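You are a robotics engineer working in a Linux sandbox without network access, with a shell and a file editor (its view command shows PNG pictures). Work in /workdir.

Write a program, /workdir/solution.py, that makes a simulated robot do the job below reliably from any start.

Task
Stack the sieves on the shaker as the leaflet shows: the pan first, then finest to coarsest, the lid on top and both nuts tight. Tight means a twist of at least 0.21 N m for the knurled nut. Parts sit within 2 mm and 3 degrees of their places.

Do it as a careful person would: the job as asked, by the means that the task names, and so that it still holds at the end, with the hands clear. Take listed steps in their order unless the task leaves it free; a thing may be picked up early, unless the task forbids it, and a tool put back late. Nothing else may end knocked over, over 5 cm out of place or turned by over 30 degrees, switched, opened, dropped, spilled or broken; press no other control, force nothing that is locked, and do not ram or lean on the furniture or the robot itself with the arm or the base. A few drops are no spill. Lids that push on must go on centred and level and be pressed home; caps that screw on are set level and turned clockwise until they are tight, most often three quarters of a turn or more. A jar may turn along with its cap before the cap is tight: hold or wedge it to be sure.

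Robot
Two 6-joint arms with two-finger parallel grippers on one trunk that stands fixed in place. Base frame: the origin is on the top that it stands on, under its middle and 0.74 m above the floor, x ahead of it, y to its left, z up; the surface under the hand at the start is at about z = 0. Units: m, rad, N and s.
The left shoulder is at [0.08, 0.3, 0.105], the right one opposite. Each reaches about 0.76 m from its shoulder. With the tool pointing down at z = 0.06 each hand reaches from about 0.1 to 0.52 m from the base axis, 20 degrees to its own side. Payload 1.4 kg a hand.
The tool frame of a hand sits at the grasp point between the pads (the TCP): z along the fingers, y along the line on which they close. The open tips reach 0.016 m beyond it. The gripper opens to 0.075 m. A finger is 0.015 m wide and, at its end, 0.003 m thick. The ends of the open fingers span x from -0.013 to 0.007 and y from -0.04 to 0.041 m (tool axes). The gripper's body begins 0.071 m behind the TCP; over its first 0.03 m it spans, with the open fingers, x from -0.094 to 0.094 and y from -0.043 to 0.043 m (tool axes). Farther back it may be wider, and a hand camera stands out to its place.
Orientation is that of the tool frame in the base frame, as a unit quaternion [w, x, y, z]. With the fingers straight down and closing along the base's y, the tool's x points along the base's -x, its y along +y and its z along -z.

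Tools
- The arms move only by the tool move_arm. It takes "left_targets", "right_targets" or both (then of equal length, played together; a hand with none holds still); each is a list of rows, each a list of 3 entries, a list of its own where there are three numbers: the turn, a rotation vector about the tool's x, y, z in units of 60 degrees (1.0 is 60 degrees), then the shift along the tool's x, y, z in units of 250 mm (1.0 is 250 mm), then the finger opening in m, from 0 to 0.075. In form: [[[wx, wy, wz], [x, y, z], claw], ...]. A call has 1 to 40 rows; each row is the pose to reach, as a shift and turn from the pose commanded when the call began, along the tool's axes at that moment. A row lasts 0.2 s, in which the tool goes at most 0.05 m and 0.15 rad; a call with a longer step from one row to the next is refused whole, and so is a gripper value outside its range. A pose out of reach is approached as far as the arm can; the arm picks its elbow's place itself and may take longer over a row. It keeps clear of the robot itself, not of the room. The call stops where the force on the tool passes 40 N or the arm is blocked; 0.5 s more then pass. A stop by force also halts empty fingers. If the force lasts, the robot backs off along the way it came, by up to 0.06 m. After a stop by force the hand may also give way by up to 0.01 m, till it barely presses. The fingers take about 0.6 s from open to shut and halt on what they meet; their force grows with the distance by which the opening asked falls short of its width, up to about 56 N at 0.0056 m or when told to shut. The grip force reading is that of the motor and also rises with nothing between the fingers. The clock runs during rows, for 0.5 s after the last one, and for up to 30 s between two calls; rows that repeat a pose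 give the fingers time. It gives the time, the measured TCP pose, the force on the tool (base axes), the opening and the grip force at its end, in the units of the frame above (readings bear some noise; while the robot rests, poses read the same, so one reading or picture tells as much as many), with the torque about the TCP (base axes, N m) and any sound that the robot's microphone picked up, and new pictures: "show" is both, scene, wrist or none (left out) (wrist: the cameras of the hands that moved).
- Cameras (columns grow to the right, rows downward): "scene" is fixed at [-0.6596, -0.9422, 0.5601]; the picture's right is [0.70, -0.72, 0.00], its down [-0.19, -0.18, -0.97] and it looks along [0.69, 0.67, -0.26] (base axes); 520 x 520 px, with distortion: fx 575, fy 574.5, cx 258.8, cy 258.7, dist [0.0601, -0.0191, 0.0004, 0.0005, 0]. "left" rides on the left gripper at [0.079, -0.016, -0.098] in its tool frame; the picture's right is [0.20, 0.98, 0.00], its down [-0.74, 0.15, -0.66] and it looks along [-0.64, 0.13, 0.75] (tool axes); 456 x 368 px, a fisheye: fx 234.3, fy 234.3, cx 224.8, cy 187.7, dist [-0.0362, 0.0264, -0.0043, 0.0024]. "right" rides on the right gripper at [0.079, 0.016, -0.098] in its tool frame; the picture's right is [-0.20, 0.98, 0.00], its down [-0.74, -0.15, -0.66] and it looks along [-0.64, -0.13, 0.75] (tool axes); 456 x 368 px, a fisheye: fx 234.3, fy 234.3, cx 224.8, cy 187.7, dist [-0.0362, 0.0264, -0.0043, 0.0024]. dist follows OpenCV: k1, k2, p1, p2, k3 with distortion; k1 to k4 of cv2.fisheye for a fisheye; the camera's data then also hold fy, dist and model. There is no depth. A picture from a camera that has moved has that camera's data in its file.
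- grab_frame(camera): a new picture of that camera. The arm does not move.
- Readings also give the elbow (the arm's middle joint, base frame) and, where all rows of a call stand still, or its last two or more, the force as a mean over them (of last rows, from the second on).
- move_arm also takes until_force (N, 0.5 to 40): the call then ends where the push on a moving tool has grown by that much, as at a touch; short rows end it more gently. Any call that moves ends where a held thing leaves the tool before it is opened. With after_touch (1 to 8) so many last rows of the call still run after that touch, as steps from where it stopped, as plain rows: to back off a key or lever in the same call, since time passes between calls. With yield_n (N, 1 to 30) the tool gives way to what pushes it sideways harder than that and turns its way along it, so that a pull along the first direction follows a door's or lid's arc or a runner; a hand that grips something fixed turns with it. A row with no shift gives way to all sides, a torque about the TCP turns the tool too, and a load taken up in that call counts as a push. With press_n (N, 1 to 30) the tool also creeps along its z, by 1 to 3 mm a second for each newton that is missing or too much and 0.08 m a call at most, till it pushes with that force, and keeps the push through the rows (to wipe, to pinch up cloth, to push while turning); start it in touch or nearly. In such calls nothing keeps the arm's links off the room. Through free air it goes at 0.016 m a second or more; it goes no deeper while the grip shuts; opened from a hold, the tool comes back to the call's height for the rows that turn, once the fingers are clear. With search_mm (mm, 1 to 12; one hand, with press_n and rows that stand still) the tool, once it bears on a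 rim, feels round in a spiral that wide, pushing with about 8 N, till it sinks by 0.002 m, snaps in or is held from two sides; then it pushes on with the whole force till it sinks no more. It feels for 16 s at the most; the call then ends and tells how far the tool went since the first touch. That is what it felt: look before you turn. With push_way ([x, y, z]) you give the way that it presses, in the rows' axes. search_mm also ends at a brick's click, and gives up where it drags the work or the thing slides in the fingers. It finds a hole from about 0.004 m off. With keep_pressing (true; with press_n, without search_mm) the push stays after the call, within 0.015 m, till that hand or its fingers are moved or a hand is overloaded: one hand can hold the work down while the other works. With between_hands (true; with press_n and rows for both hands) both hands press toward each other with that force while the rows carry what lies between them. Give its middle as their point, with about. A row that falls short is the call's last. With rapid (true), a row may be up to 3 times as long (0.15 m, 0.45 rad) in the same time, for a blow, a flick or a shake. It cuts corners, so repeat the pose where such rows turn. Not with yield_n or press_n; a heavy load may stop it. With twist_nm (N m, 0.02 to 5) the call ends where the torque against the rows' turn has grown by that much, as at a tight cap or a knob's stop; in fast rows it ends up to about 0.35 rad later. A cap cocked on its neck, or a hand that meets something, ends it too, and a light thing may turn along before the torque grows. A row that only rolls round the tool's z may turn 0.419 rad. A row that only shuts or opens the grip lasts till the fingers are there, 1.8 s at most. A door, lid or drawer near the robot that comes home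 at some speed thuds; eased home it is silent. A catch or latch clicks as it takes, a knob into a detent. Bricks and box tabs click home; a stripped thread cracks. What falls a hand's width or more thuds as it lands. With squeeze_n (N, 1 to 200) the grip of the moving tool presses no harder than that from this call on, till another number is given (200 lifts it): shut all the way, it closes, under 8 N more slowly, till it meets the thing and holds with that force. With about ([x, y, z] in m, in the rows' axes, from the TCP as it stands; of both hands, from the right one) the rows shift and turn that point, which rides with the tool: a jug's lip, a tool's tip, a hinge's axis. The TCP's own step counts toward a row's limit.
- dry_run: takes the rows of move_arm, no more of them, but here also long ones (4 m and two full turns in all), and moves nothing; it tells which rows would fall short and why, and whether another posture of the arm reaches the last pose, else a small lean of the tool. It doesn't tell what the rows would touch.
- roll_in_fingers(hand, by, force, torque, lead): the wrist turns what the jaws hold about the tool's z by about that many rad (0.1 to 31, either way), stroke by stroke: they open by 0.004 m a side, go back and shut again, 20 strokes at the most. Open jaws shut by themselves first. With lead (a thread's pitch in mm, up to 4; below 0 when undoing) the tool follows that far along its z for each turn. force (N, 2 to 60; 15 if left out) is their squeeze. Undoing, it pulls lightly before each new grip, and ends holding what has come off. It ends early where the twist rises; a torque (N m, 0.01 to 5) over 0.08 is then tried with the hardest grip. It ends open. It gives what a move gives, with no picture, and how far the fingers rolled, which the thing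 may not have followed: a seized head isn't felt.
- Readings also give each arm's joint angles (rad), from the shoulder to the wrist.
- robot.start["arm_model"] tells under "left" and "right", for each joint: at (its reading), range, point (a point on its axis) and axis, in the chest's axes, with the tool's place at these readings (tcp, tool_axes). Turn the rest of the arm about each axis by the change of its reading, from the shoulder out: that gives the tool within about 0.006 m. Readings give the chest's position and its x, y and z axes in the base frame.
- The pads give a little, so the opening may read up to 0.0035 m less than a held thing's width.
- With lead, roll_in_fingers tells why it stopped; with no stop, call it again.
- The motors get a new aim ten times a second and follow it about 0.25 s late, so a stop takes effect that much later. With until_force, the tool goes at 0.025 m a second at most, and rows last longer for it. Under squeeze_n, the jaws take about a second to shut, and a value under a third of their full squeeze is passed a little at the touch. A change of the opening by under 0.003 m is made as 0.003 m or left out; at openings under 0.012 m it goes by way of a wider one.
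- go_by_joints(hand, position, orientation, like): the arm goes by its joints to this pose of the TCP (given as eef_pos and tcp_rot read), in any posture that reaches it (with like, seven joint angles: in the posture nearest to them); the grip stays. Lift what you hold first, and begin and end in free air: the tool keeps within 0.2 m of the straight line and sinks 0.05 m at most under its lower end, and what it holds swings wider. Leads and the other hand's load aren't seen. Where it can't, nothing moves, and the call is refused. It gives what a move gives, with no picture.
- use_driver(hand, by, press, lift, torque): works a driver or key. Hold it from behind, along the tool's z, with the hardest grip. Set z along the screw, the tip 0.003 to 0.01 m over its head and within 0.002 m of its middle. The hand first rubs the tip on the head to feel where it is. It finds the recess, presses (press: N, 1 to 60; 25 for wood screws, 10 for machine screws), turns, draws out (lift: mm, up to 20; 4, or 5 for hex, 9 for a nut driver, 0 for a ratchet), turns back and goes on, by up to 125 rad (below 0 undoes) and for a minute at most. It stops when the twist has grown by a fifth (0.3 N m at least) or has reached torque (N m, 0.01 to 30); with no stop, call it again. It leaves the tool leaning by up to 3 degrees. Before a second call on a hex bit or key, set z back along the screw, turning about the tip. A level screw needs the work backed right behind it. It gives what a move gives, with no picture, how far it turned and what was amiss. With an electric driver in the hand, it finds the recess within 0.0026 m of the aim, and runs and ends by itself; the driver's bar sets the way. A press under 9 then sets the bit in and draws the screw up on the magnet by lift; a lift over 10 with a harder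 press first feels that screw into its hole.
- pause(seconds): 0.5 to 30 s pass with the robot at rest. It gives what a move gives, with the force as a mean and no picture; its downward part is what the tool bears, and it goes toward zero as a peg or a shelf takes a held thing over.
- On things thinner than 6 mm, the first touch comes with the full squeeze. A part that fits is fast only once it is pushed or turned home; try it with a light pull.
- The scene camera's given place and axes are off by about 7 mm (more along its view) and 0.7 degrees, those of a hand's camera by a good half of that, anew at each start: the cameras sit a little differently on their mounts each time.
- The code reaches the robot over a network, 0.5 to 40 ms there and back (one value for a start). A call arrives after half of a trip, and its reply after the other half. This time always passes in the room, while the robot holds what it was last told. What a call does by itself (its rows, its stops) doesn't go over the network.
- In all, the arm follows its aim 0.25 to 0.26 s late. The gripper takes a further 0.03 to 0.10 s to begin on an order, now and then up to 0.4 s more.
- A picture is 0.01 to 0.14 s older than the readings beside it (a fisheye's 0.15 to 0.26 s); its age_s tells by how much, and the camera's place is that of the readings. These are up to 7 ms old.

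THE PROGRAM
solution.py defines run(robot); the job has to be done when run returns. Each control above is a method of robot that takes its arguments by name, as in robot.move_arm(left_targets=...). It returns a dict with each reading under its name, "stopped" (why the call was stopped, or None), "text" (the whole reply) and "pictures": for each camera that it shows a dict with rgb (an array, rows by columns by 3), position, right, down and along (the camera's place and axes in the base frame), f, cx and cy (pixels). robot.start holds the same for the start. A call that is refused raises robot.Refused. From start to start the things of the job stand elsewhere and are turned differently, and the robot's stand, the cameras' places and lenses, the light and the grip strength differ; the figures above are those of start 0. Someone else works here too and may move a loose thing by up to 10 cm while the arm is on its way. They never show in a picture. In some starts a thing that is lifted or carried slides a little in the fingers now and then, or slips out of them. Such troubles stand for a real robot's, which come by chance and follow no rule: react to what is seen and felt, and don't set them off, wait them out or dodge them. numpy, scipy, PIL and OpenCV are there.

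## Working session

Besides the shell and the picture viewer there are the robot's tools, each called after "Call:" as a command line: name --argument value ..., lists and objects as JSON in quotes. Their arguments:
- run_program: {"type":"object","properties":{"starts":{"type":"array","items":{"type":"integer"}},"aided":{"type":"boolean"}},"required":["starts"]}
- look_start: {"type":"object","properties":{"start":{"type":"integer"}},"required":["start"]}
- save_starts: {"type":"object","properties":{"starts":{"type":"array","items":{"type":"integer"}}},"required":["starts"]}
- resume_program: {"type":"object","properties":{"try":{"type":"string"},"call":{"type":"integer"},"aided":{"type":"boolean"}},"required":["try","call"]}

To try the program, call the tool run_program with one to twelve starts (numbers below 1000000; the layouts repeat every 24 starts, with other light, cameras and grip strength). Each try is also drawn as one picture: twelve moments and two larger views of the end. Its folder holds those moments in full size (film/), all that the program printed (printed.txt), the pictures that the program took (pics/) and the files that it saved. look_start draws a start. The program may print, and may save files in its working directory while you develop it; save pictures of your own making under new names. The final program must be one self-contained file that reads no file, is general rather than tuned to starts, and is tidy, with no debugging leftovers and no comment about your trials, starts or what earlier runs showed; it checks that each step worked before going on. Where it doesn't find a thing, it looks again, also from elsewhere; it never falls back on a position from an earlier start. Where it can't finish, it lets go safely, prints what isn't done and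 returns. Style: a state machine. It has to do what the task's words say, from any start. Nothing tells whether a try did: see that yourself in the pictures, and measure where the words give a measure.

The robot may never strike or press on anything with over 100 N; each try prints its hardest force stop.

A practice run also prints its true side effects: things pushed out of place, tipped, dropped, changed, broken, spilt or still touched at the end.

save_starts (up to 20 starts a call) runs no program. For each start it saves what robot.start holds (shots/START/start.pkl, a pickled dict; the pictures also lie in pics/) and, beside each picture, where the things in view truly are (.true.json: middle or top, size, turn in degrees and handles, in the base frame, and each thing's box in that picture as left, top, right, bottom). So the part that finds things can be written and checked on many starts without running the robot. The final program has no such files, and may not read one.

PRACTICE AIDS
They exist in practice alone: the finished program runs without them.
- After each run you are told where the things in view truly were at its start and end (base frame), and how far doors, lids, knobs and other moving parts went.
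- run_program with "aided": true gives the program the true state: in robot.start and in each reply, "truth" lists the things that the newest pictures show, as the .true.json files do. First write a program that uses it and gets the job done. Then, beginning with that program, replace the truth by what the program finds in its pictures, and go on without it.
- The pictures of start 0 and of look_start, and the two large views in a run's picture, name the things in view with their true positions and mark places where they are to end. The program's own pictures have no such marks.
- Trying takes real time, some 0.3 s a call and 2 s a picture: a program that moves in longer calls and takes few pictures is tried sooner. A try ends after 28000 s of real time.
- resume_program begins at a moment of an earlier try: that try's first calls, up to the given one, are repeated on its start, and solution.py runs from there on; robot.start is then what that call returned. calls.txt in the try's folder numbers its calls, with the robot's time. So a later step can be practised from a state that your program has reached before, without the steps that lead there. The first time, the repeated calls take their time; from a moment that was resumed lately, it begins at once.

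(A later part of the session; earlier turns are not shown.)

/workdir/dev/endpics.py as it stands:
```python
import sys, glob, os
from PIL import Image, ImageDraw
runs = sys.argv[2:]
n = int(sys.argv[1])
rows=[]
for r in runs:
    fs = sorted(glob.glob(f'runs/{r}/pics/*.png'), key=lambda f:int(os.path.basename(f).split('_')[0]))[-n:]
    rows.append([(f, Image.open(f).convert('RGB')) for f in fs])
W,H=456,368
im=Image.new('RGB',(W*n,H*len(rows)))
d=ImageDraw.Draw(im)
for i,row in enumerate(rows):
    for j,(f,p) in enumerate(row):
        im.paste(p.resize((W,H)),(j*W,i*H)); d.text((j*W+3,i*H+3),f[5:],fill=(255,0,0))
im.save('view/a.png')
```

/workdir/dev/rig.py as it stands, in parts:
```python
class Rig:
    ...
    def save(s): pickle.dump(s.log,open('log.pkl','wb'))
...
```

View /workdir/runs/042_start124/film.png

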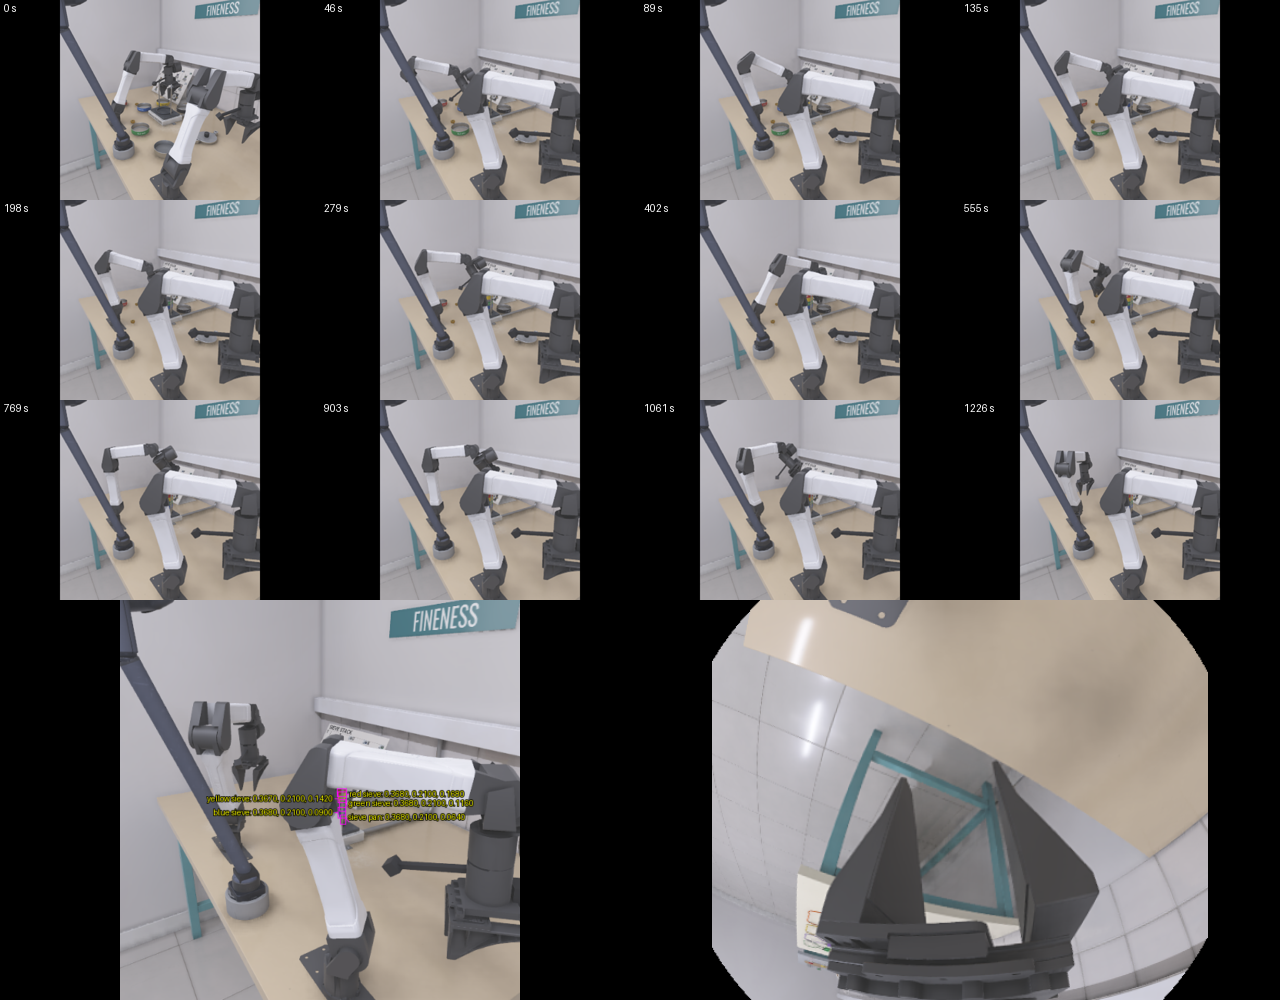

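```bash
cd /workdir && python dev/endpics.py 4 042_start120 042_start122 042_start123 042_start124 && cp view/a.png view/e1.png && python dev/endpics.py 4 042_start125 042_start127 042_start128 042_start129 042_start130 && cp view/a.png view/e2.png; ls runs/042_start124/pics | head -20; python - <<'E'
from PIL import Image
import glob
fs=['runs/042_start124/pics/000_scene.png','runs/042_start124/pics/000_left.png']+sorted(glob.glob('runs/042_start124/pics/0[01]*_left.png'))[1:3]
print(fs)
im=Image.new('RGB',(520*4,520))
for i,f in enumerate(fs): im.paste(Image.open(f).convert('RGB'),(520*i,0))
im.save('view/b.png')
E
sed -n 1,186p dev/src/50_arm.py
```

```text
000_left.json
000_left.png
000_right.json
000_right.png
000_scene.json
000_scene.png
009_left.json
009_left.png
011_right.json
011_right.png
014_left.json
014_left.png
016_left.json
016_left.png
020_left.json
020_left.png
025_left.json
025_left.png
028_left.json
028_left.png
['runs/042_start124/pics/000_scene.png', 'runs/042_start124/pics/000_left.png', 'runs/042_start124/pics/009_left.png', 'runs/042_start124/pics/014_left.png']
# ------------------------------------------------------------------ moving a soft arm

STIFFNESS = np.array([80, 80, 80, 10, 10, 10])  # of the joints, N m per rad
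DROOP = np.radians([0, 0.1, 0.18, 0.15, 0, 0.07])  # how far the joints of a bare arm rest from their command
SHAKE = np.array([1, 1, -1, 1, -1, 1])  # joints shaken with these signs keep the hand nearly still


class Setback(Exception):
    """A step did not go as planned; the state machine decides how to go on."""


def read_joints(reply, side):
    angles, sign = reply[side + '_joint angles'], SIDES[side]
    return np.array([-sign * angles[0], angles[1], angles[3], angles[4],
                     sign * (angles[5] - np.pi / 2), sign * angles[6]])


def read_pose(reply, side):
    pose = shift(reply[side + '_eef_pos'])
    pose[:3, :3] = Rotation.from_quat(np.roll(reply[side + '_tcp_rot'], -1)).as_matrix()
    return pose


class Arm:
    """Moves one arm to true tool poses, making up for the friction and the sag of its joints."""

    def __init__(self, robot, world, side):
        self.robot, self.world, self.side = robot, world, side
        self.reply = robot.start
        self.opening = 0.075
        self.droop = DROOP
        self.weight, self.weight_at = 0.0, np.zeros(3)  # of the load, and where in the tool frame it hangs
        self.command = self.joints  # joint angles that the motors aim at
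        self.anchored = False  # whether that is known exactly

    @property
    def joints(self):
        return self.world.joints[self.side]

    @property
    def tool(self):
        return self.world.tool(self.side)

    @property
    def gap(self):
        return self.reply[self.side + '_finger_gap']

    @property
    def stick(self):
        """How far each joint trails its command through friction."""
        return np.radians([0.45, 0.9 + 0.65 * np.sin(self.joints[1]), 1.15, 1.1, 0.8, 0.75])

    def sag(self, q):
        """How far each joint gives way to gravity."""
        heights = carry(forward(self.side, q + 1e-6 * np.eye(7, 6, -1)), [self.weight_at])[:, 0, 2]
        return self.droop - self.weight * (heights[1:] - heights[0]) / 1e-6 / STIFFNESS

    def take_in(self, reply):
        self.reply = reply
        for side in SIDES:
            self.world.arm_moved(side, read_joints(reply, side))

    def anchor(self):
        """Make the motors aim at a known pose, at which the arm stays as it is."""
        self.command, self.anchored = self.joints - self.sag(self.joints), False
        pose = forward(self.side, self.command)
        with suppress(self.robot.Refused):
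            self.take_in(self.robot.go_by_joints(
                hand=self.side, position=pose[:3, 3].tolist(), like=list(self.reply[self.side + '_joint angles']),
                orientation=np.roll(Rotation.from_matrix(pose[:3, :3]).as_quat(), 1).tolist()))
            self.anchored = True

    def play(self, commands, **options):
        """Send joint commands, one for each row; returns why the arm stopped, or None."""
        if not np.isfinite(commands).all():
            raise Setback('a pose is out of reach')
        steps = [self.command]
        for command in np.clip(commands, JOINT_LOW + 0.003, JOINT_HIGH - 0.003):
            step = step_between(forward(self.side, steps[-1]), forward(self.side, command))
            count = int(max(length(step[:3]) / 0.046, length(step[3:]) / 0.14)) + 1
            steps.extend(np.linspace(steps[-1], command, count + 1)[1:])
        for first in range(1, len(steps), 40):
            chunk = np.array(steps[first:first + 40])
            moves = inverse(forward(self.side, self.command)) @ forward(self.side, chunk)
            rows = [[(step[3:] / (np.pi / 3)).tolist(), (step[:3] / 0.25).tolist(), float(self.opening)]
                    for step in step_between(np.eye(4), moves)]
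            self.take_in(self.robot.move_arm(**{self.side + '_targets': rows}, **options))
            self.command = chunk[-1]
            if self.reply['stopped']:
                self.command, self.anchored = backward(self.side, read_pose(self.reply, self.side)), False
                return self.reply['stopped']
            if 'out of reach' in self.reply['text']:
                self.command, self.anchored = self.joints, False
                raise Setback('the arm fell short')
        return None

    def grip(self, opening):
        self.opening = opening
        self.play([self.command])

    def lead(self, tools, speed):
        """Commands that pass through closely spaced tool poses, leading each joint by its friction."""
        path = np.vstack([self.joints, self.world.joints_for(self.side, tools)[1:]])
        if not np.isfinite(path).all():
            raise Setback('a pose is out of reach')
        poses = forward(self.side, path)
        steps = step_between(poses[:-1], poses[1:])
        way = np.r_[0, np.cumsum(np.maximum(length(steps[:, :3]), 0.25 * length(steps[:, 3:])) + 1e-9)]
        pace = np.minimum(1, 0.4 * np.arange(1, int(way[-1] / (0.2 * speed)) + 4))
        pace = np.minimum(pace, pace[::-1])
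        marks = np.cumsum(pace) / pace.sum() * way[-1]
        stick, last, commands = self.stick, self.joints, []
        lead = np.clip((self.command + self.sag(last) - last) / stick, -1, 1)
        for q in np.stack([np.interp(marks, way, column) for column in path.T], 1):
            lead, last = np.clip(lead + 4 * (q - last) / stick, -1, 1), q
            commands.append(q + 0.8 * lead * stick - self.sag(q))
        return commands

    def swing(self, tools, opening, **options):
        """Set the fingers, then follow tool poses briskly; returns why the arm stopped, or None."""
        self.opening = opening
        return self.play([self.command] + self.lead(tools, 0.165), **options)

    def sweep(self, tools, speed):
        """Follow tool poses through free air, and come to rest."""
        commands = self.lead(tools, speed)
        if self.play(commands + commands[-1:] * 2):
            raise Setback(self.reply['stopped'])
        miss = step_between(self.tool, tools[-1])
        if length(miss[:3]) > 0.03 or length(miss[3:]) > 0.15:
            self.anchored = False
            raise Setback('the arm did not get where it was sent')

    def move(self, tool, speed=0.08):
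        self.sweep(blend(self.tool, tool, 12), speed)

    def raised(self, tool, height):
        """A tool pose higher up; where the arm is too short for that, the fingers tilt out, or it rises less."""
        ways = np.array([rise(share * height) @ tool @ turn(Y, -tilt) for share in (1, 0.5) for tilt in (0, 0.1, 0.2)])
        return ways[(joint_room(self.world.joints_for(self.side, ways)) > 0.05).argmax()]

    def travel(self, stances):
        self.droop = DROOP
        self.sweep(stance_pose(np.vstack([np.linspace(a, b, 20) for a, b in zip(stances, stances[1:])])), 0.15)
        if not self.anchored:
            self.anchor()

    def ease(self, tools, swings=9, force=1.6):
        """Creep through tool poses, shaking the joints free of their friction, and let the shake die away."""
        path = self.world.joints_for(self.side, np.reshape(tools, (-1, 4, 4)))
        sizes = np.r_[np.full(len(path) - 1, 1.3), np.linspace(force if len(path) == 1 else 1.3, 0.65, swings)]
        centres = np.vstack([path] + [path[-1]] * (swings - 1)) - self.sag(path[-1])
        commands = centres + (sizes * (-1) ** np.arange(len(sizes)))[:, None] * SHAKE * self.stick
        if self.play(np.vstack([np.repeat(commands, 2, 0), centres[-1], centres[-1]])):
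            raise Setback(self.reply['stopped'])
        return self.joints - path[-1]

    def settle(self, tool, tries=1):
        """Come to rest at a pose in free air, and learn how the joints droop there."""
        for _ in range(tries):
            self.droop = np.clip(self.droop + 0.8 * self.ease(tool), -0.04, 0.04)
            miss = step_between(self.tool, tool)
            if length(miss[:2]) < 0.001 and abs(miss[2]) < 0.002:
                break

    def unload(self, tool):
        """Stay at a pose, and let what is under the held part take over its weight and a little more."""
        self.weight = -0.5
        self.ease(tool, 4, 1.3)

    def shoulder_angle(self, pose, depth):
        """The turn of the shoulder that lowers a pose by this much."""
        shoulder = link_frames(self.side, self.joints)[0]
        return depth / np.cross(pose[:3, 3] - shoulder[:3, 3], shoulder[:3, Y])[Z]

    def dipped(self, pose, depth):
        shoulder = link_frames(self.side, self.joints)[0]
        return shoulder @ turn(Y, self.shoulder_angle(pose, depth)) @ inverse(shoulder) @ pose

    def dip(self, depth):
        """Lower the hand by the shoulder alone, while friction holds the other joints still."""
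        step = np.eye(6)[1] * (self.shoulder_angle(self.tool, depth) + self.stick[1])
        if self.play(self.command + np.outer((0.4, 0.6, 0.8, 1, 1), step)):
            raise Setback(self.reply['stopped'])
```

View /workdir/view/e1.png

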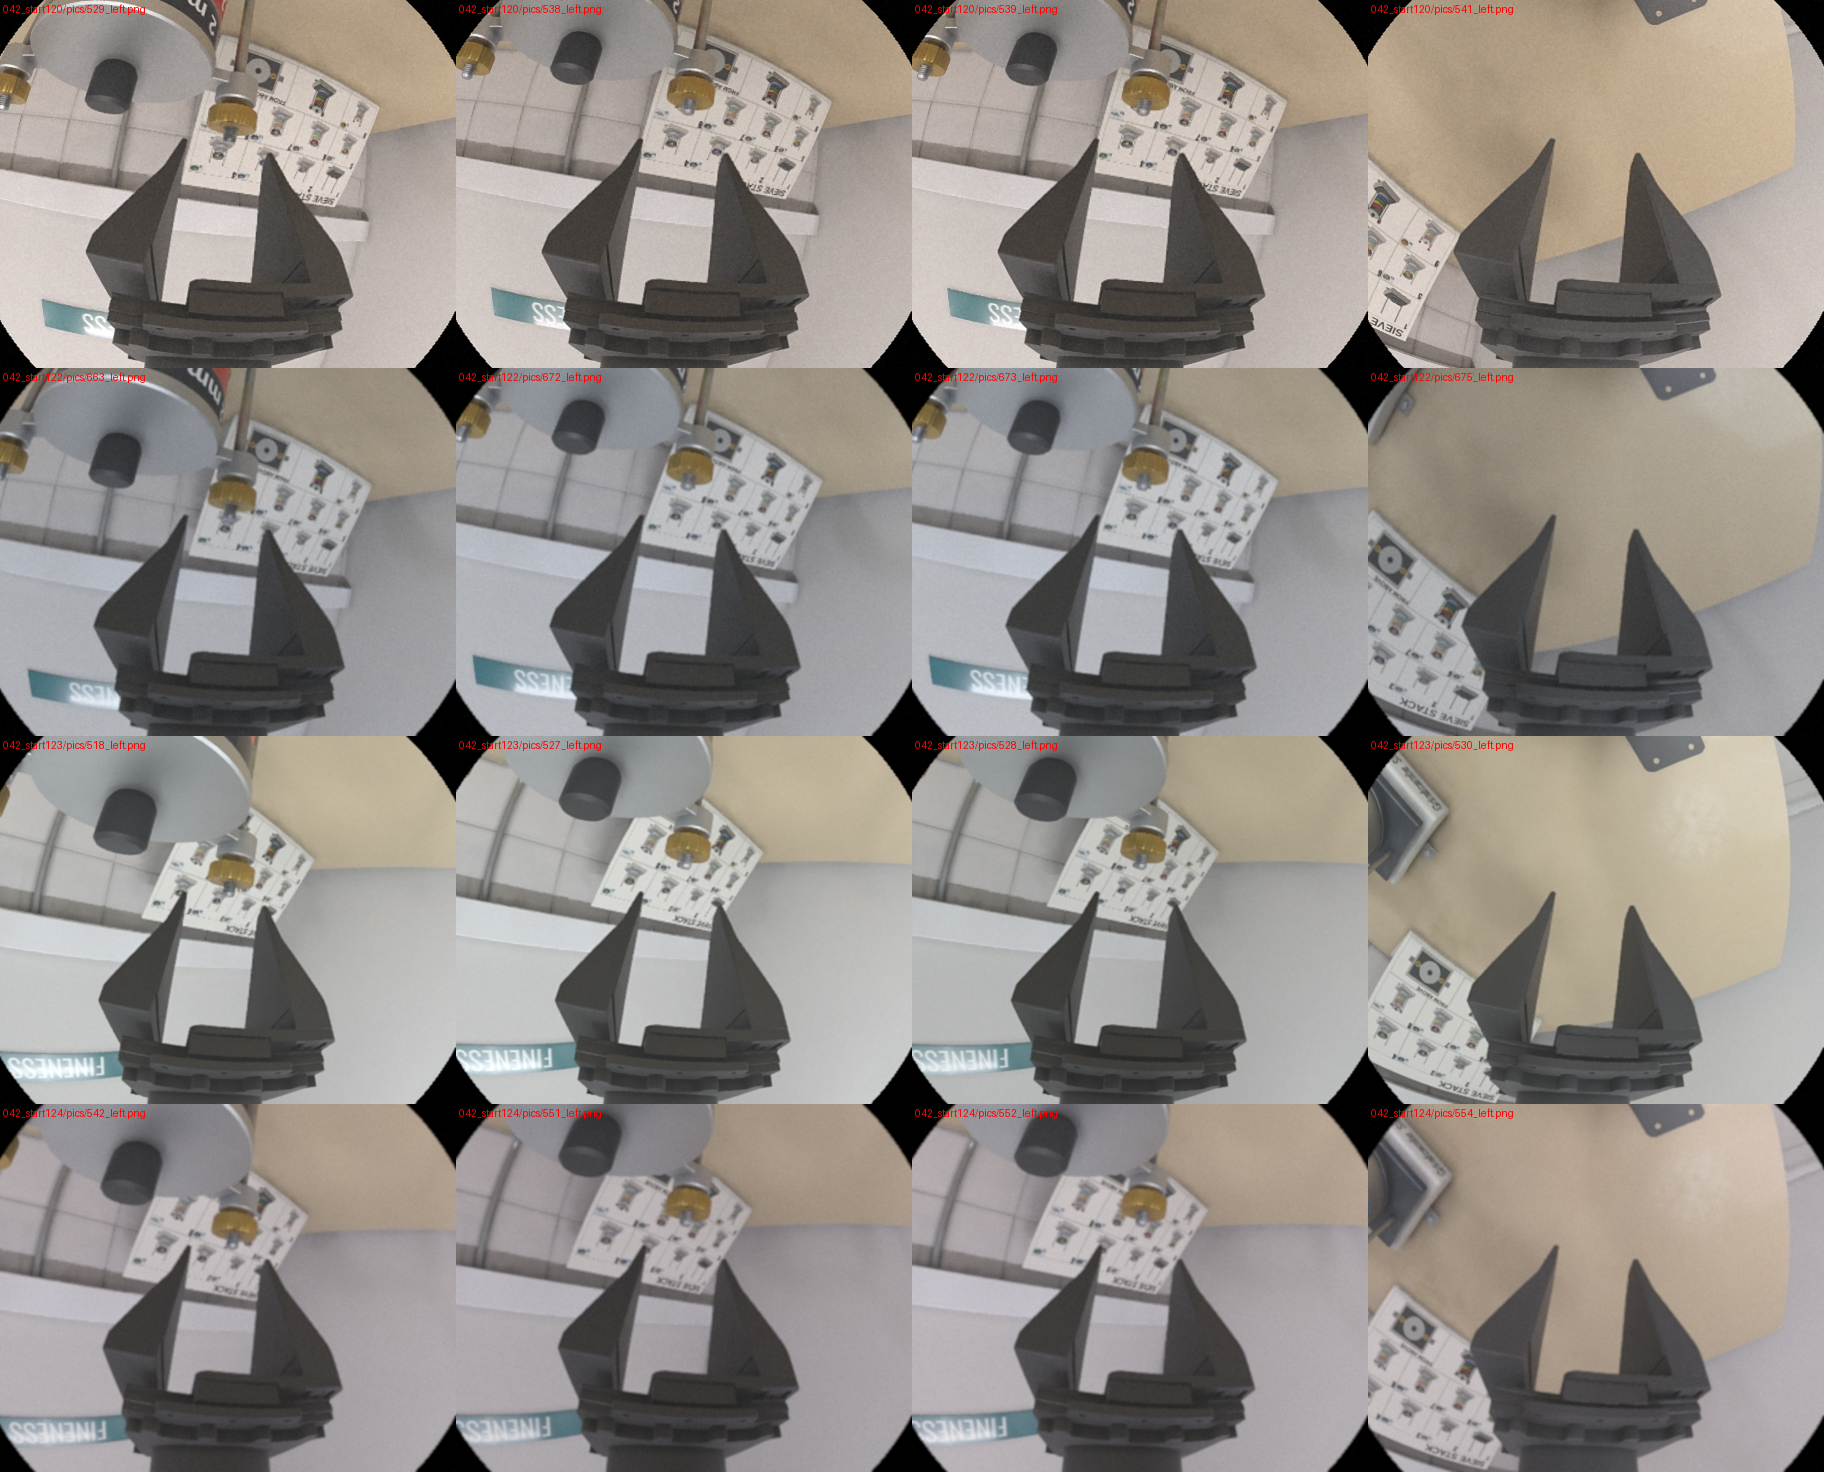

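View /workdir/view/e2.png

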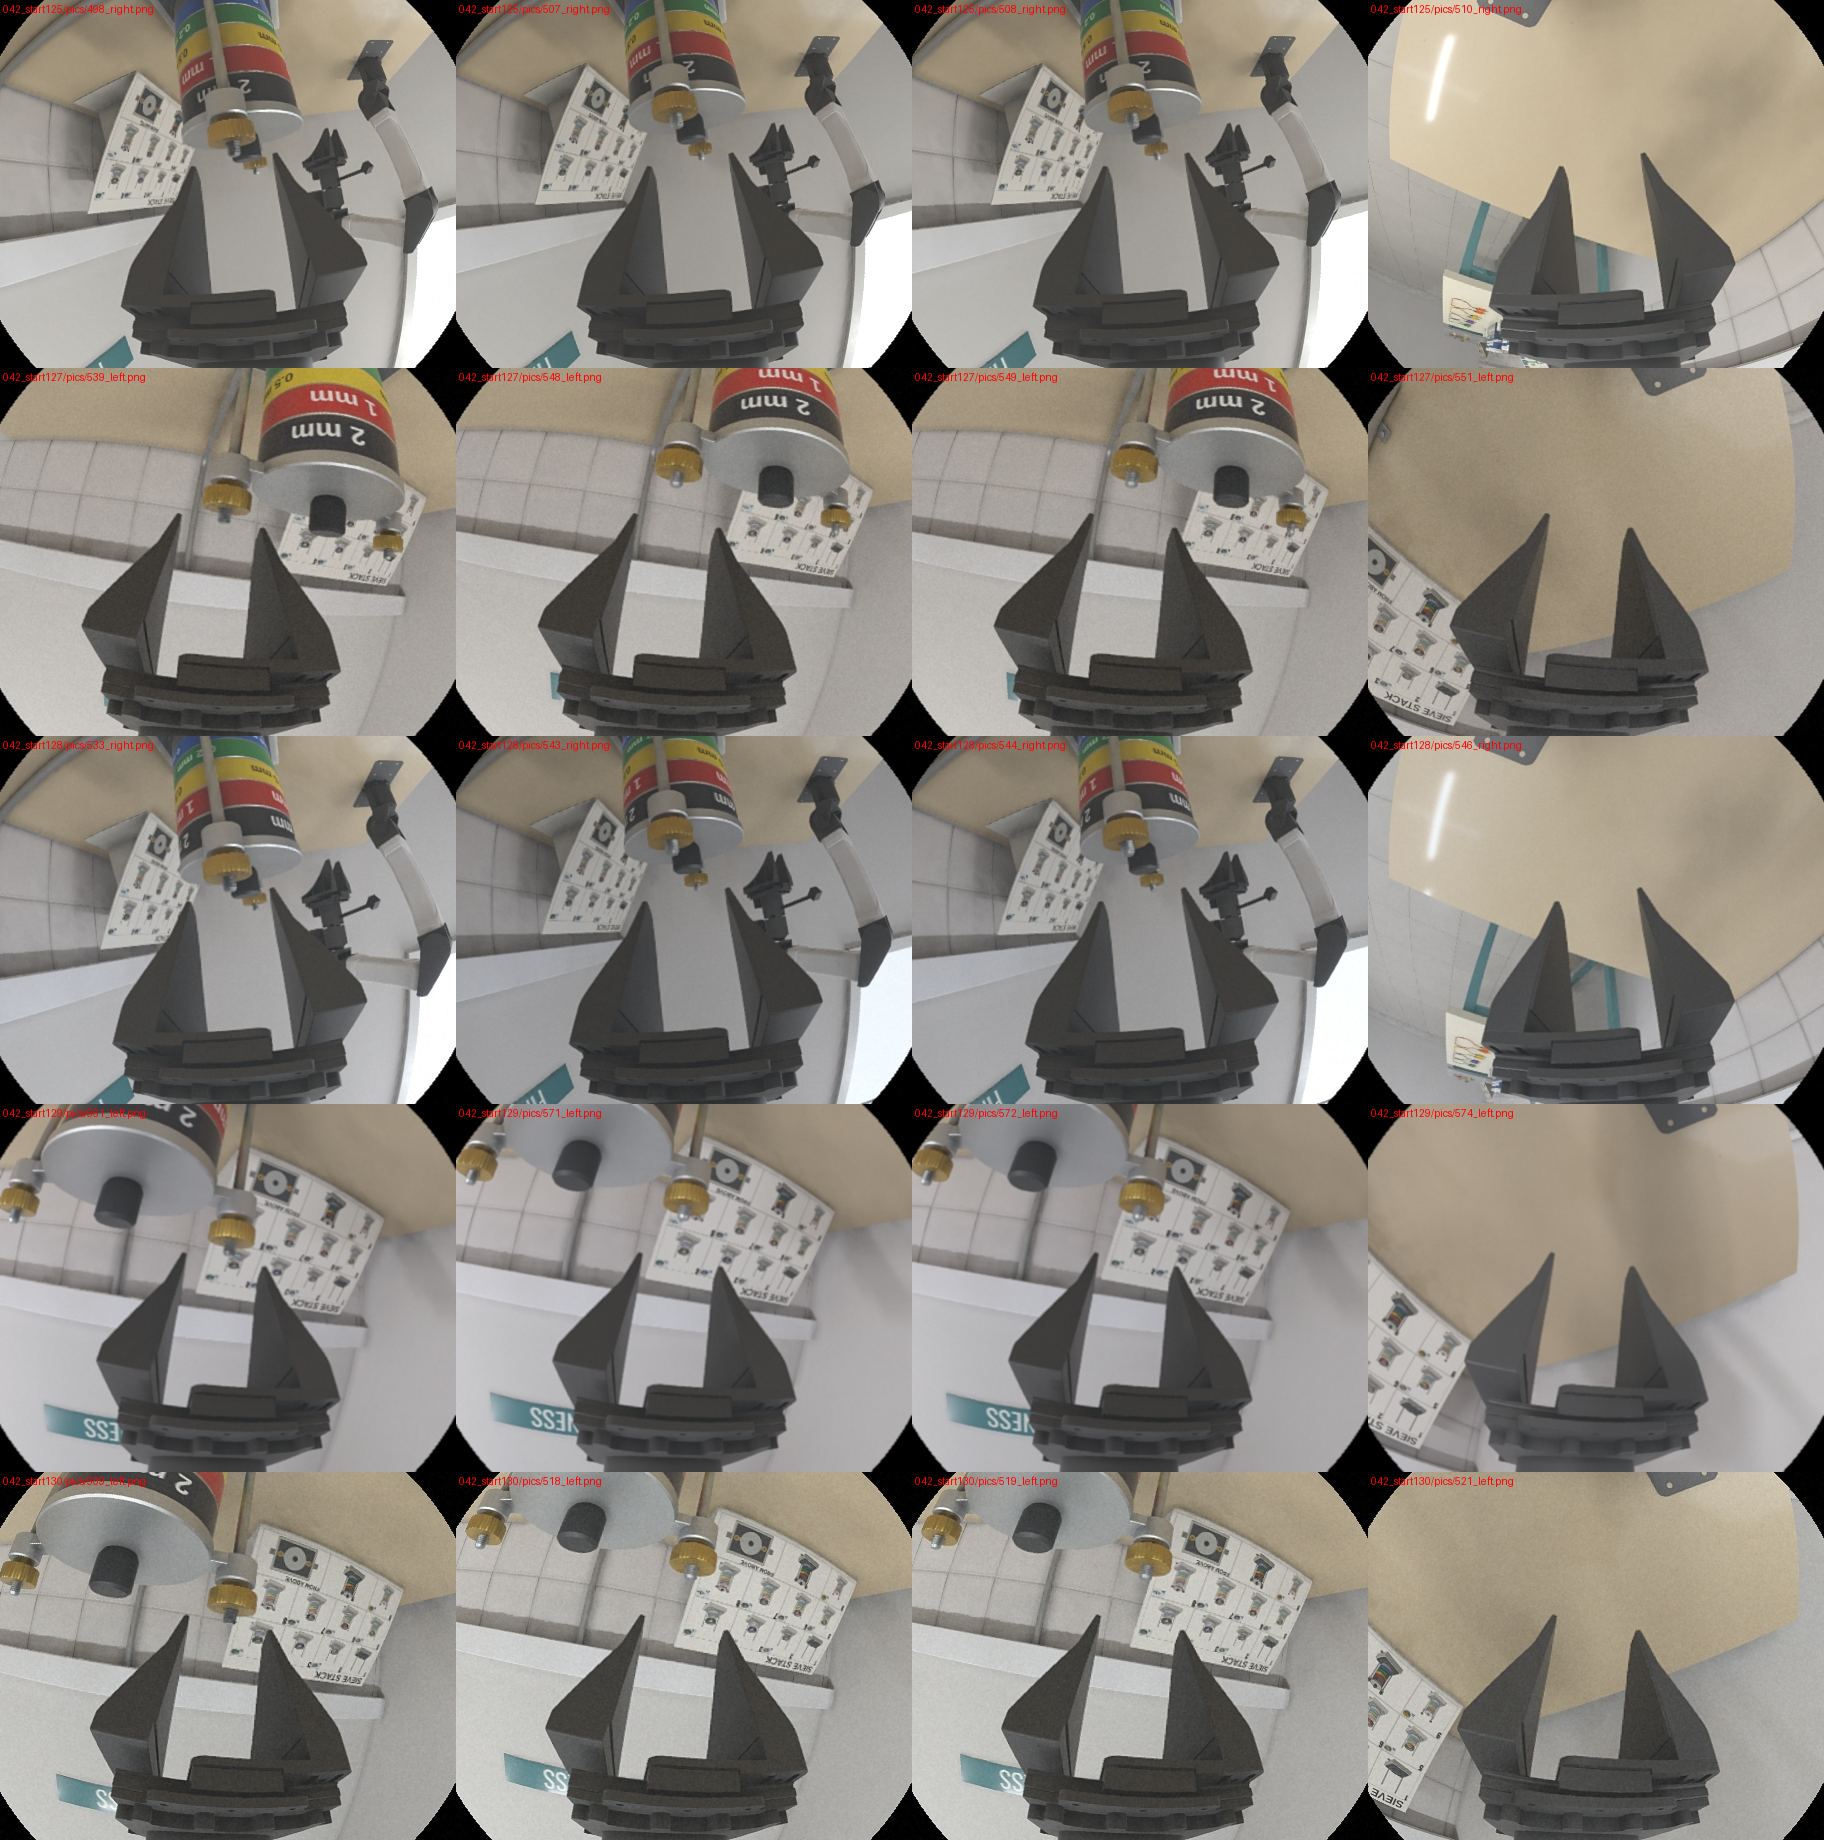

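View /workdir/view/b.png

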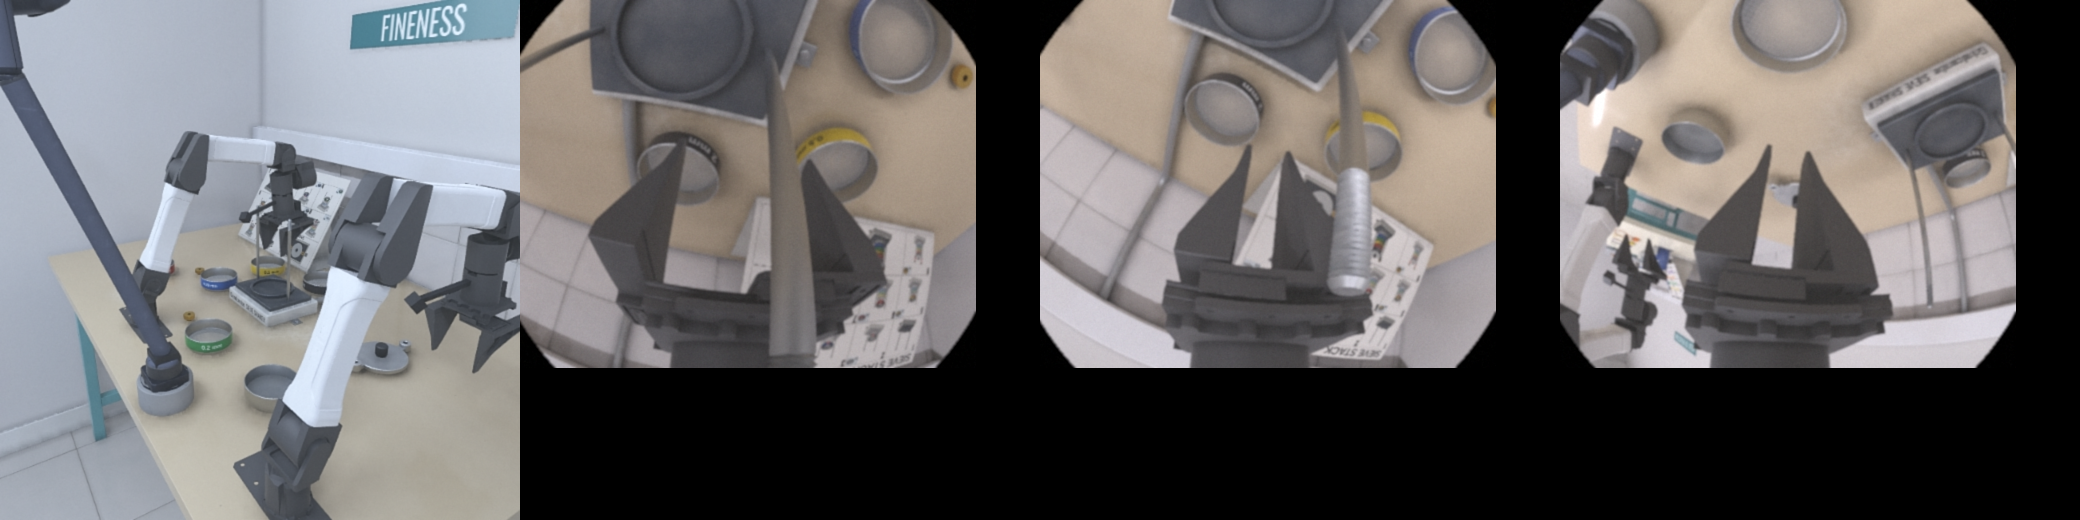

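```bash
cd /workdir && cat dev/src/40_space.py; cat dev/lib.py; ls shots | tr '\n' ' '
```

```text
# ------------------------------------------------------------------ keeping clear

FINGER_BALLS = np.array(  # x, y from the pad, z, radius
    [(x, 0.001, 0.012, 0.004) for x in (-0.009, 0.003)]
    + [(x, 0.002, 0.001, 0.006) for x in (-0.013, 0.002)]
    + [(x, 0.004, -0.014, 0.008) for x in (-0.022, -0.011, 0.001)]
    + [(x, 0.008, -0.032, 0.011) for x in (-0.040, -0.021, -0.002)]
    + [(x, 0.012, -0.055, 0.014) for x in (-0.070, -0.048, -0.026, -0.005)])
BODY_BALLS = np.array(
    [(x, y, -0.081, 0.017) for x in (-0.078, -0.054, -0.030, -0.006) for y in (-0.028, 0, 0.028)]
    + [(-0.044, 0, z, 0.04) for z in (-0.11, -0.14, -0.17)]
    + [(x, 0, -0.105 - (0.08 - x) * 0.3, 0.012) for x in (0.01, 0.03, 0.05)])
LINK_BALLS = (np.array([(0, 0, z, 0.04) for z in np.linspace(0.05, UPPER_ARM, 5)]),
              np.array([(x, 0, FOREARM[1], 0.037) for x in np.linspace(0, FOREARM[0], 6)]),
              np.array([(0, 0, -0.037, 0.04), (0.045, 0, -0.06, 0.038), (0.076, 0, -WRIST_DROP, 0.035)]))
# Upright cylinders (x, y, radius, bottom, top) round the mast and the arms' bases, as they are and as they are shunned.
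BODY = [(-0.01, 0, 0.06, 0, 1)] + [(0.06, y * sign, 0.045, 0, top) for sign in (1, -1)
                                   for y, top in ((0.3, 0.14), (0.24, 0.005), (0.36, 0.005))]
SHUNNED = [(0.011, 0, 0.04, 0, 0.085)] + [
    (0.06, y * sign, radius, 0, top) for sign in (1, -1)
    for y, radius, top in ((0.3, 0.072, 0.112), (0.216, 0.042, 0.055), (0.384, 0.042, 0.055))]


def post_gap(posts, points):
    """The distance of points from the nearest of some upright cylinders."""
    x, y, z = np.moveaxis(points.astype(np.float32), -1, 0)
    near = np.full_like(x, 9)
    for px, py, radius, bottom, top in np.float32(posts):
        aside, above = np.hypot(x - px, y - py) - radius, np.maximum(z - top, bottom - z)
        inside = np.minimum(np.maximum(aside, above), 0)
        near = np.minimum(near, np.hypot(np.maximum(aside, 0), np.maximum(above, 0)) + inside)
    return near


def hand_balls(side, opening):
    finger = FINGER_BALLS + [0, opening / 2, 0, 0]
    camera = [*camera_mount(side)[:3, 3] + [0.002, 0, -0.003], 0.019]
    return np.vstack([finger, finger * [1, -1, 1, 1], BODY_BALLS, camera])


def arm_balls(side, q):
    """A coarse cover of a whole arm in the base frame."""
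    sets = LINK_BALLS + (np.array([(-0.02, 0, -0.03, 0.06), (-0.02, 0, -0.11, 0.08), (0.08, 0, -0.1, 0.03)]),)
    return np.vstack([np.c_[carry(frame, balls[:, :3]), balls[:, 3]]
                      for frame, balls in zip(link_frames(side, q), sets)])


def part_balls(name):
    if name in NUTS:
        return np.array([[0, 0, 0.009, 0.014]])
    angles = np.arange(24) * np.pi / 12
    levels = (0.008,) if name == 'lid' else (0.008, 0.026)
    balls = [(0.045 * np.cos(a), 0.045 * np.sin(a), z, 0.008) for a in angles for z in levels]
    if name == 'lid':
        balls += [(x, 0, 0.014, 0.013) for x in (-ROD_Y, ROD_Y)]
    return np.array(balls)


class Space:
    """What one arm has to keep clear of, given the poses of the things and the other arm's joints."""

    def __init__(self, world, side, poses, other_joints=None, floor=0.04):
        self.world, self.side = world, side
        self.floor = floor  # things may have been moved, so the arms travel above them all
        self.shaker = poses.get('shaker')
        self.posts = list(BODY)
        for name, pose in poses.items():
            for x, y, radius, bottom, top in solids(name):
                foot = carry(pose, [(x, y, 0)])[0]
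                slant = radius * np.sin(lean_of(pose))
                self.posts.append((foot[0], foot[1], radius, foot[2] + bottom - slant, foot[2] + top + slant))
        joints = world.joints[other(side)] if other_joints is None else other_joints
        self.other = arm_balls(other(side), joints) + [0, 0, 0, 0.02]
        # Nothing is known of the room beyond the parts, so the arm stays inside a fence round them.
        self.fence_rows = np.linspace(-0.8, 0.8, 81)
        self.fence_x = np.max([np.full(81, 0.51)] + [x + 0.085 - (np.abs(self.fence_rows - y) - 0.1).clip(0)
                                                     for x, y in world.sites], 0)
        self.fence_y = 0.5 if self.shaker is None else max(self.shaker[1, 3] + 0.66, 0.45)

    def gap(self, centres, radii):
        """Least clearance of balls (..., n, 3) from the surroundings."""
        x, y, z = np.moveaxis(centres.astype(np.float32), -1, 0)
        ahead = np.interp(y, self.fence_rows, self.fence_x) + 0.35 * z - x
        near = np.min([self.fence_y - y, 0.94 * ahead, z - self.floor, post_gap(self.posts, centres)], 0)
        if self.shaker is not None:
            local = carry(inverse(self.shaker), centres)
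            for half_x, half_y, top in SHAKER_BOXES:
                out = np.stack([np.abs(local[..., 0]) - half_x, np.abs(local[..., 1]) - half_y, z - top], -1)
                near = np.minimum(near, length(np.maximum(out, 0)) + np.minimum(out.max(-1), 0))
        for bx, by, bz, radius in self.other:
            near = np.minimum(near, np.sqrt((x - bx) ** 2 + (y - by) ** 2 + (z - bz) ** 2) - radius)
        return (near - radii).min(-1)

    def clearance(self, tools, opening, load=None):
        """Least clearance at each tool pose; -1 where the arm cannot take it. load is (name, pose in the tool)."""
        q = self.world.joints_for(self.side, tools)
        able = joint_room(q) > 0.04
        result = np.full(len(tools), -1.0)
        if not able.any():
            return result
        frames = link_frames(self.side, q[able])
        links = [carry(frame, balls[:, :3]) for frame, balls in zip(frames, LINK_BALLS)]
        balls = hand_balls(self.side, opening)
        body = (post_gap(SHUNNED, carry(frames[-1], balls[:, :3])) - balls[:, 3]).min(1)
        table = (carry(tools[able], balls[:, :3])[..., 2] - balls[:, 3] + 0.008)[:, balls[:, 2] < -0.05].min(1)
        if load is not None:
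            held = part_balls(load[0])
            balls = np.vstack([balls, np.c_[carry(load[1], held[:, :3]), held[:, 3]]])
        to_upper_arm = length(carry(frames[-1], balls[:, :3])[:, :, None] - links[0][:, None])
        own = (to_upper_arm - balls[:, 3, None]).min((1, 2)) - 0.046
        radii = np.concatenate([balls[:, 3], LINK_BALLS[1][:, 3], LINK_BALLS[2][:, 3]])
        room = self.gap(np.concatenate([carry(tools[able], balls[:, :3])] + links[1:], 1), radii)
        result[able] = np.min([body, table, own, room], 0)
        return result

    def route(self, start, goal, opening, load=None):
        """Stances on a short way from start to goal with as much clearance as can be had, or None."""
        rng = np.random.default_rng(0)
        ends = np.array([start, goal])
        ends_free = self.clearance(stance_pose(ends), opening, load)

        def advance(origin, aim):
            """The last free stance on the straight way to the aim; near the ends less room will do."""
            stances = np.linspace(origin, aim, int(stride(origin, aim) / 0.008) + 2)
            need = np.minimum((ends_free.clip(0) - 0.002 + 0.2 * stride(stances[:, None], ends)).min(1), margin)
            if ends_free[0] < 0:
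                need[stride(stances, start) < 0.03] = ends_free[0] - 0.002
            blocked = np.flatnonzero(self.clearance(stance_pose(stances[1:]), opening, load) < need[1:])
            return aim if not len(blocked) else stances[blocked[0] - 1] if blocked[0] > 1 else origin

        def grow(tree, aim):
            branch = min(tree, key=lambda stances: stride(stances[-1], aim))
            tree.append(branch + [advance(branch[-1], aim)])
            return tree[-1][-1]

        for margin in (0.025, 0.014, 0.005):
            if advance(start, goal) is goal:
                return ends
            trees = [[start]], [[goal]]
            for round_ in range(300):
                aim = start + rng.uniform(-0.2, 1.2, 5).clip(0, 1) * (goal - start)
                aim += rng.normal(0, (0.08, 0.08, 0.06, 0.35, 0.06 if load else 0.2)) * min(0.4 + round_ / 60, 1.6)
                tip = grow(trees[round_ % 2], aim)
                if grow(trees[1 - round_ % 2], tip) is tip:
                    return shortened(trees[0][-1] + trees[1][-1][::-1], lambda a, b: advance(a, b) is b)
        return None


def stride(first, second):
    """The distance between stances."""
    return length((first - second) * (1, 1, 1, 0.12, 0.15))


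def shortened(stances, is_free):
    """A route with its corners cut, first from the one end and then from the other."""
    for _ in range(2):
        points = [stances[0]] + [point for a, b in zip(stances, stances[1:]) for point in np.linspace(a, b, 5)[1:]]
        stances, here = points[:1], 0
        while here < len(points) - 1:
            here = next(k for k in range(len(points) - 1, here, -1)
                        if k == here + 1 or is_free(points[here], points[k]))
            stances.append(points[here])
        stances.reverse()
    return np.array(stances)


import glob,pickle,json,time,sys,os
exec(compile(''.join(open(f).read() for f in sorted(glob.glob('/workdir/dev/src/*.py'))),'src','exec'))
np.set_printoptions(precision=4,suppress=True,linewidth=200)
def loadpic(path):
    p=json.load(open(path[:-4]+'.json'));p['rgb']=cv2.imread(path)[...,::-1].copy();return p
def overlay(v,items,sc=3,box=None,text=''):
    im=cv2.resize(np.clip(v.rgb,0,255).astype(np.uint8)[...,::-1],None,fx=sc,fy=sc,interpolation=cv2.INTER_CUBIC)
    for name,pose,edges in items:
        e=v.visible(name,pose,edges)
        if len(e)<2: continue
        px,n,st=v.project(e,pose);o,t=v.offsets(e,px,n,.8)
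        for p,k in zip(px,t): cv2.circle(im,tuple(np.round(((p+.5)*sc-.5)*16).astype(int)),12,(0,255,0) if k>.45 else (0,0,255),-1,cv2.LINE_AA,4)
    if box: im=im[box[1]*sc:box[3]*sc,box[0]*sc:box[2]*sc].copy()
    cv2.putText(im,text,(5,15),0,.5,(255,0,255),1);return im
def tile(ims,cols,out='/workdir/view/a.png'):
    h=max(i.shape[0] for i in ims);w=max(i.shape[1] for i in ims);M=np.zeros((h*((len(ims)+cols-1)//cols),w*cols,3),np.uint8)
    for k,i in enumerate(ims): M[k//cols*h:k//cols*h+i.shape[0],k%cols*w:k%cols*w+i.shape[1]]=i
    cv2.imwrite(out,M)
def getp(k): return globals()[k] if isinstance(k,str) else (CIRCLES.get(k[0]) or globals()[k[0]])[k[1]]
def setp(k,v):
    if isinstance(k,str): globals()[k]=v
    else: (CIRCLES.get(k[0]) or globals()[k[0]])[k[1]]=v
def tune(obs,free,reaches=(2.5,1.8,1.3,1,.8,.8),sd=.003,nominal=None):
    """obs: list of [view, [(name, T_world, edgefn or None)], camera pose inverse (world in cam), prior sd(6)] ; free: constants"""
    p0=np.array([getp(k) for k in free]);T0=nominal or [o[2].copy() for o in obs];n=len(free)
    for reach in reaches:
        H=np.eye(n)/sd**2;g=-(np.array([getp(k) for k in free])-p0)/sd**2;back=[];sc=[]
        for o,t0 in zip(obs,T0):
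            v,items,T,ps=o;Hh=np.zeros((n+6,n+6));gg=np.zeros(n+6);tw=ts=1e-9
            for name,P,fn in items:
                pose=T@P;eye=inverse(pose)[:3,3];f=(lambda:thing_edges(name,eye)) if fn is None else fn
                e=f();m=v.shows(carry(pose,e[:,0]),name);e0=e[m]
                if len(e0)<5: continue
                px,nr,st=v.project(e0,pose);off,tr=v.offsets(e0,px,nr,reach);J=[]
                for k in free:
                    x=getp(k);setp(k,x+1e-7);e1=f();setp(k,x)
                    J.append(((v.pixels(carry(pose,e1[m][:,0]))-px)*nr).sum(1)/1e-7 if len(e1)==len(e) else 0*off)
                M=v.motion(e0,pose,nr);M[:,3:]+=np.cross(pose[:3,3]-T[:3,3],M[:,:3]);J=np.c_[np.array(J).T.reshape(len(off),n),M];W=J.T*tr*np.minimum(st/3,1)/(1.2*reach)**2
                Hh+=W@J;gg+=W@off;tw+=tr@st;ts+=st.sum()
            S=np.linalg.inv(ps) if np.ndim(ps)==2 else np.diag(1/np.square(ps));Hh[n:,n:]+=S;gg[n:]-=S@step_between(t0,T);A=np.linalg.inv(Hh[n:,n:]);B=Hh[:n,n:]
            H+=Hh[:n,:n]-B@A@B.T;g+=gg[:n]-B@A@gg[n:];back.append((A,B,gg[n:]));sc.append(tw/ts)
        d=np.linalg.solve(H,g) if n else g
        for k,x in zip(free,d): setp(k,getp(k)+x)
        for o,(A,B,gg) in zip(obs,back): o[2]=nudge(o[2],A@(gg-B.T@d))
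    e=np.sqrt(np.diag(np.linalg.inv(H))) if n else []
    print(' '.join(f"{k if isinstance(k,str) else k[0]+str(k[1])}={getp(k)*1000:.2f}({s*1000:.2f})" for k,s in zip(free,e)),'score %.2f..%.2f..%.2f'%(min(sc),np.median(sc),max(sc)))
    return sc
def world0(side,q):
    w=World({s:np.array(q) for s in SIDES})
    w.mean[w.slot['left','zero']]=np.radians([0,-.48,.75,-3,-.68,2.45]);w.mean[w.slot['right','zero']]=np.radians([.6,-.3,.5,-2,.4,1.2])
    w.mean[w.slot['left','base']]=[-.011,.0038,0];w.mean[w.slot['right','base']]=[-.005,0,0]
    w.mean[w.slot['left','mount']]=np.array([-2.6,0,-.2,-5,2.5,1.8])/1000;w.mean[w.slot['right','mount']]=np.array([1.7,-2.9,3.1,1,2.5,-6.4])/1000
    return w
TNAME={'sieve pan':'pan','clamp lid':'lid'}
def truth_poses(truth):
    out={};nuts=list(NUTS)
    for t in truth:
        n=TNAME.get(t['name'],t['name'])
        if n=='knurled nut': n=nuts.pop(0)
        if n not in PARTS: continue
        h=NUT_H if n in NUTS else KNOB_TOP if n=='lid' else RING_H
        z=t['centre'][2]-h/2
        out[n]=upright([*t['centre'][:2],0 if abs(z)<.0015 else z,0,0,np.radians(t['yaw']) if n=='lid' else 0])
    return out
def pcov(pose,lat=.003,rot=.02): return np.diag([lat**2]*3+[rot**2]*3)
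def circ(*names): return [(n,i) for n in names for i in (0,1)]
0 1 10 1000 1001 1002 1003 1004 1005 1006 1007 1008 1009 1010 1011 1012 1013 1014 1015 1016 1017 1018 1019 1020 1021 1022 1023 1024 1025 1026 1027 1028 1029 1030 1031 1032 1033 1034 1035 1036 1037 1038 1039 1040 1041 1042 1043 1044 1045 1046 1047 1048 1049 1050 1051 1052 1053 1054 1055 1056 1057 1058 1059 1060 1061 1062 1063 1064 1065 1066 1067 1068 1069 1070 1071 1072 1073 1074 1075 1076 1077 1078 1079 1080 1081 1082 1083 1084 1085 1086 1087 1088 1089 1090 1091 1092 1093 1094 1095 1096 1097 1098 1099 11 1100 1101 1102 1103 1104 1105 1106 1107 1108 1109 1110 1111 1112 1113 1114 1115 1116 1117 1118 1119 12 13 14 15 16 17 18 19 2 20 21 22 23 3 4 5 6 7 8 9 
```

Call:
save_starts --starts '[124,123]'

```text
shots/124: start.pkl, pics/000_scene.true.json, pics/000_right.true.json, pics/000_left.true.json
shots/123: start.pkl, pics/000_scene.true.json, pics/000_right.true.json, pics/000_left.true.json
```

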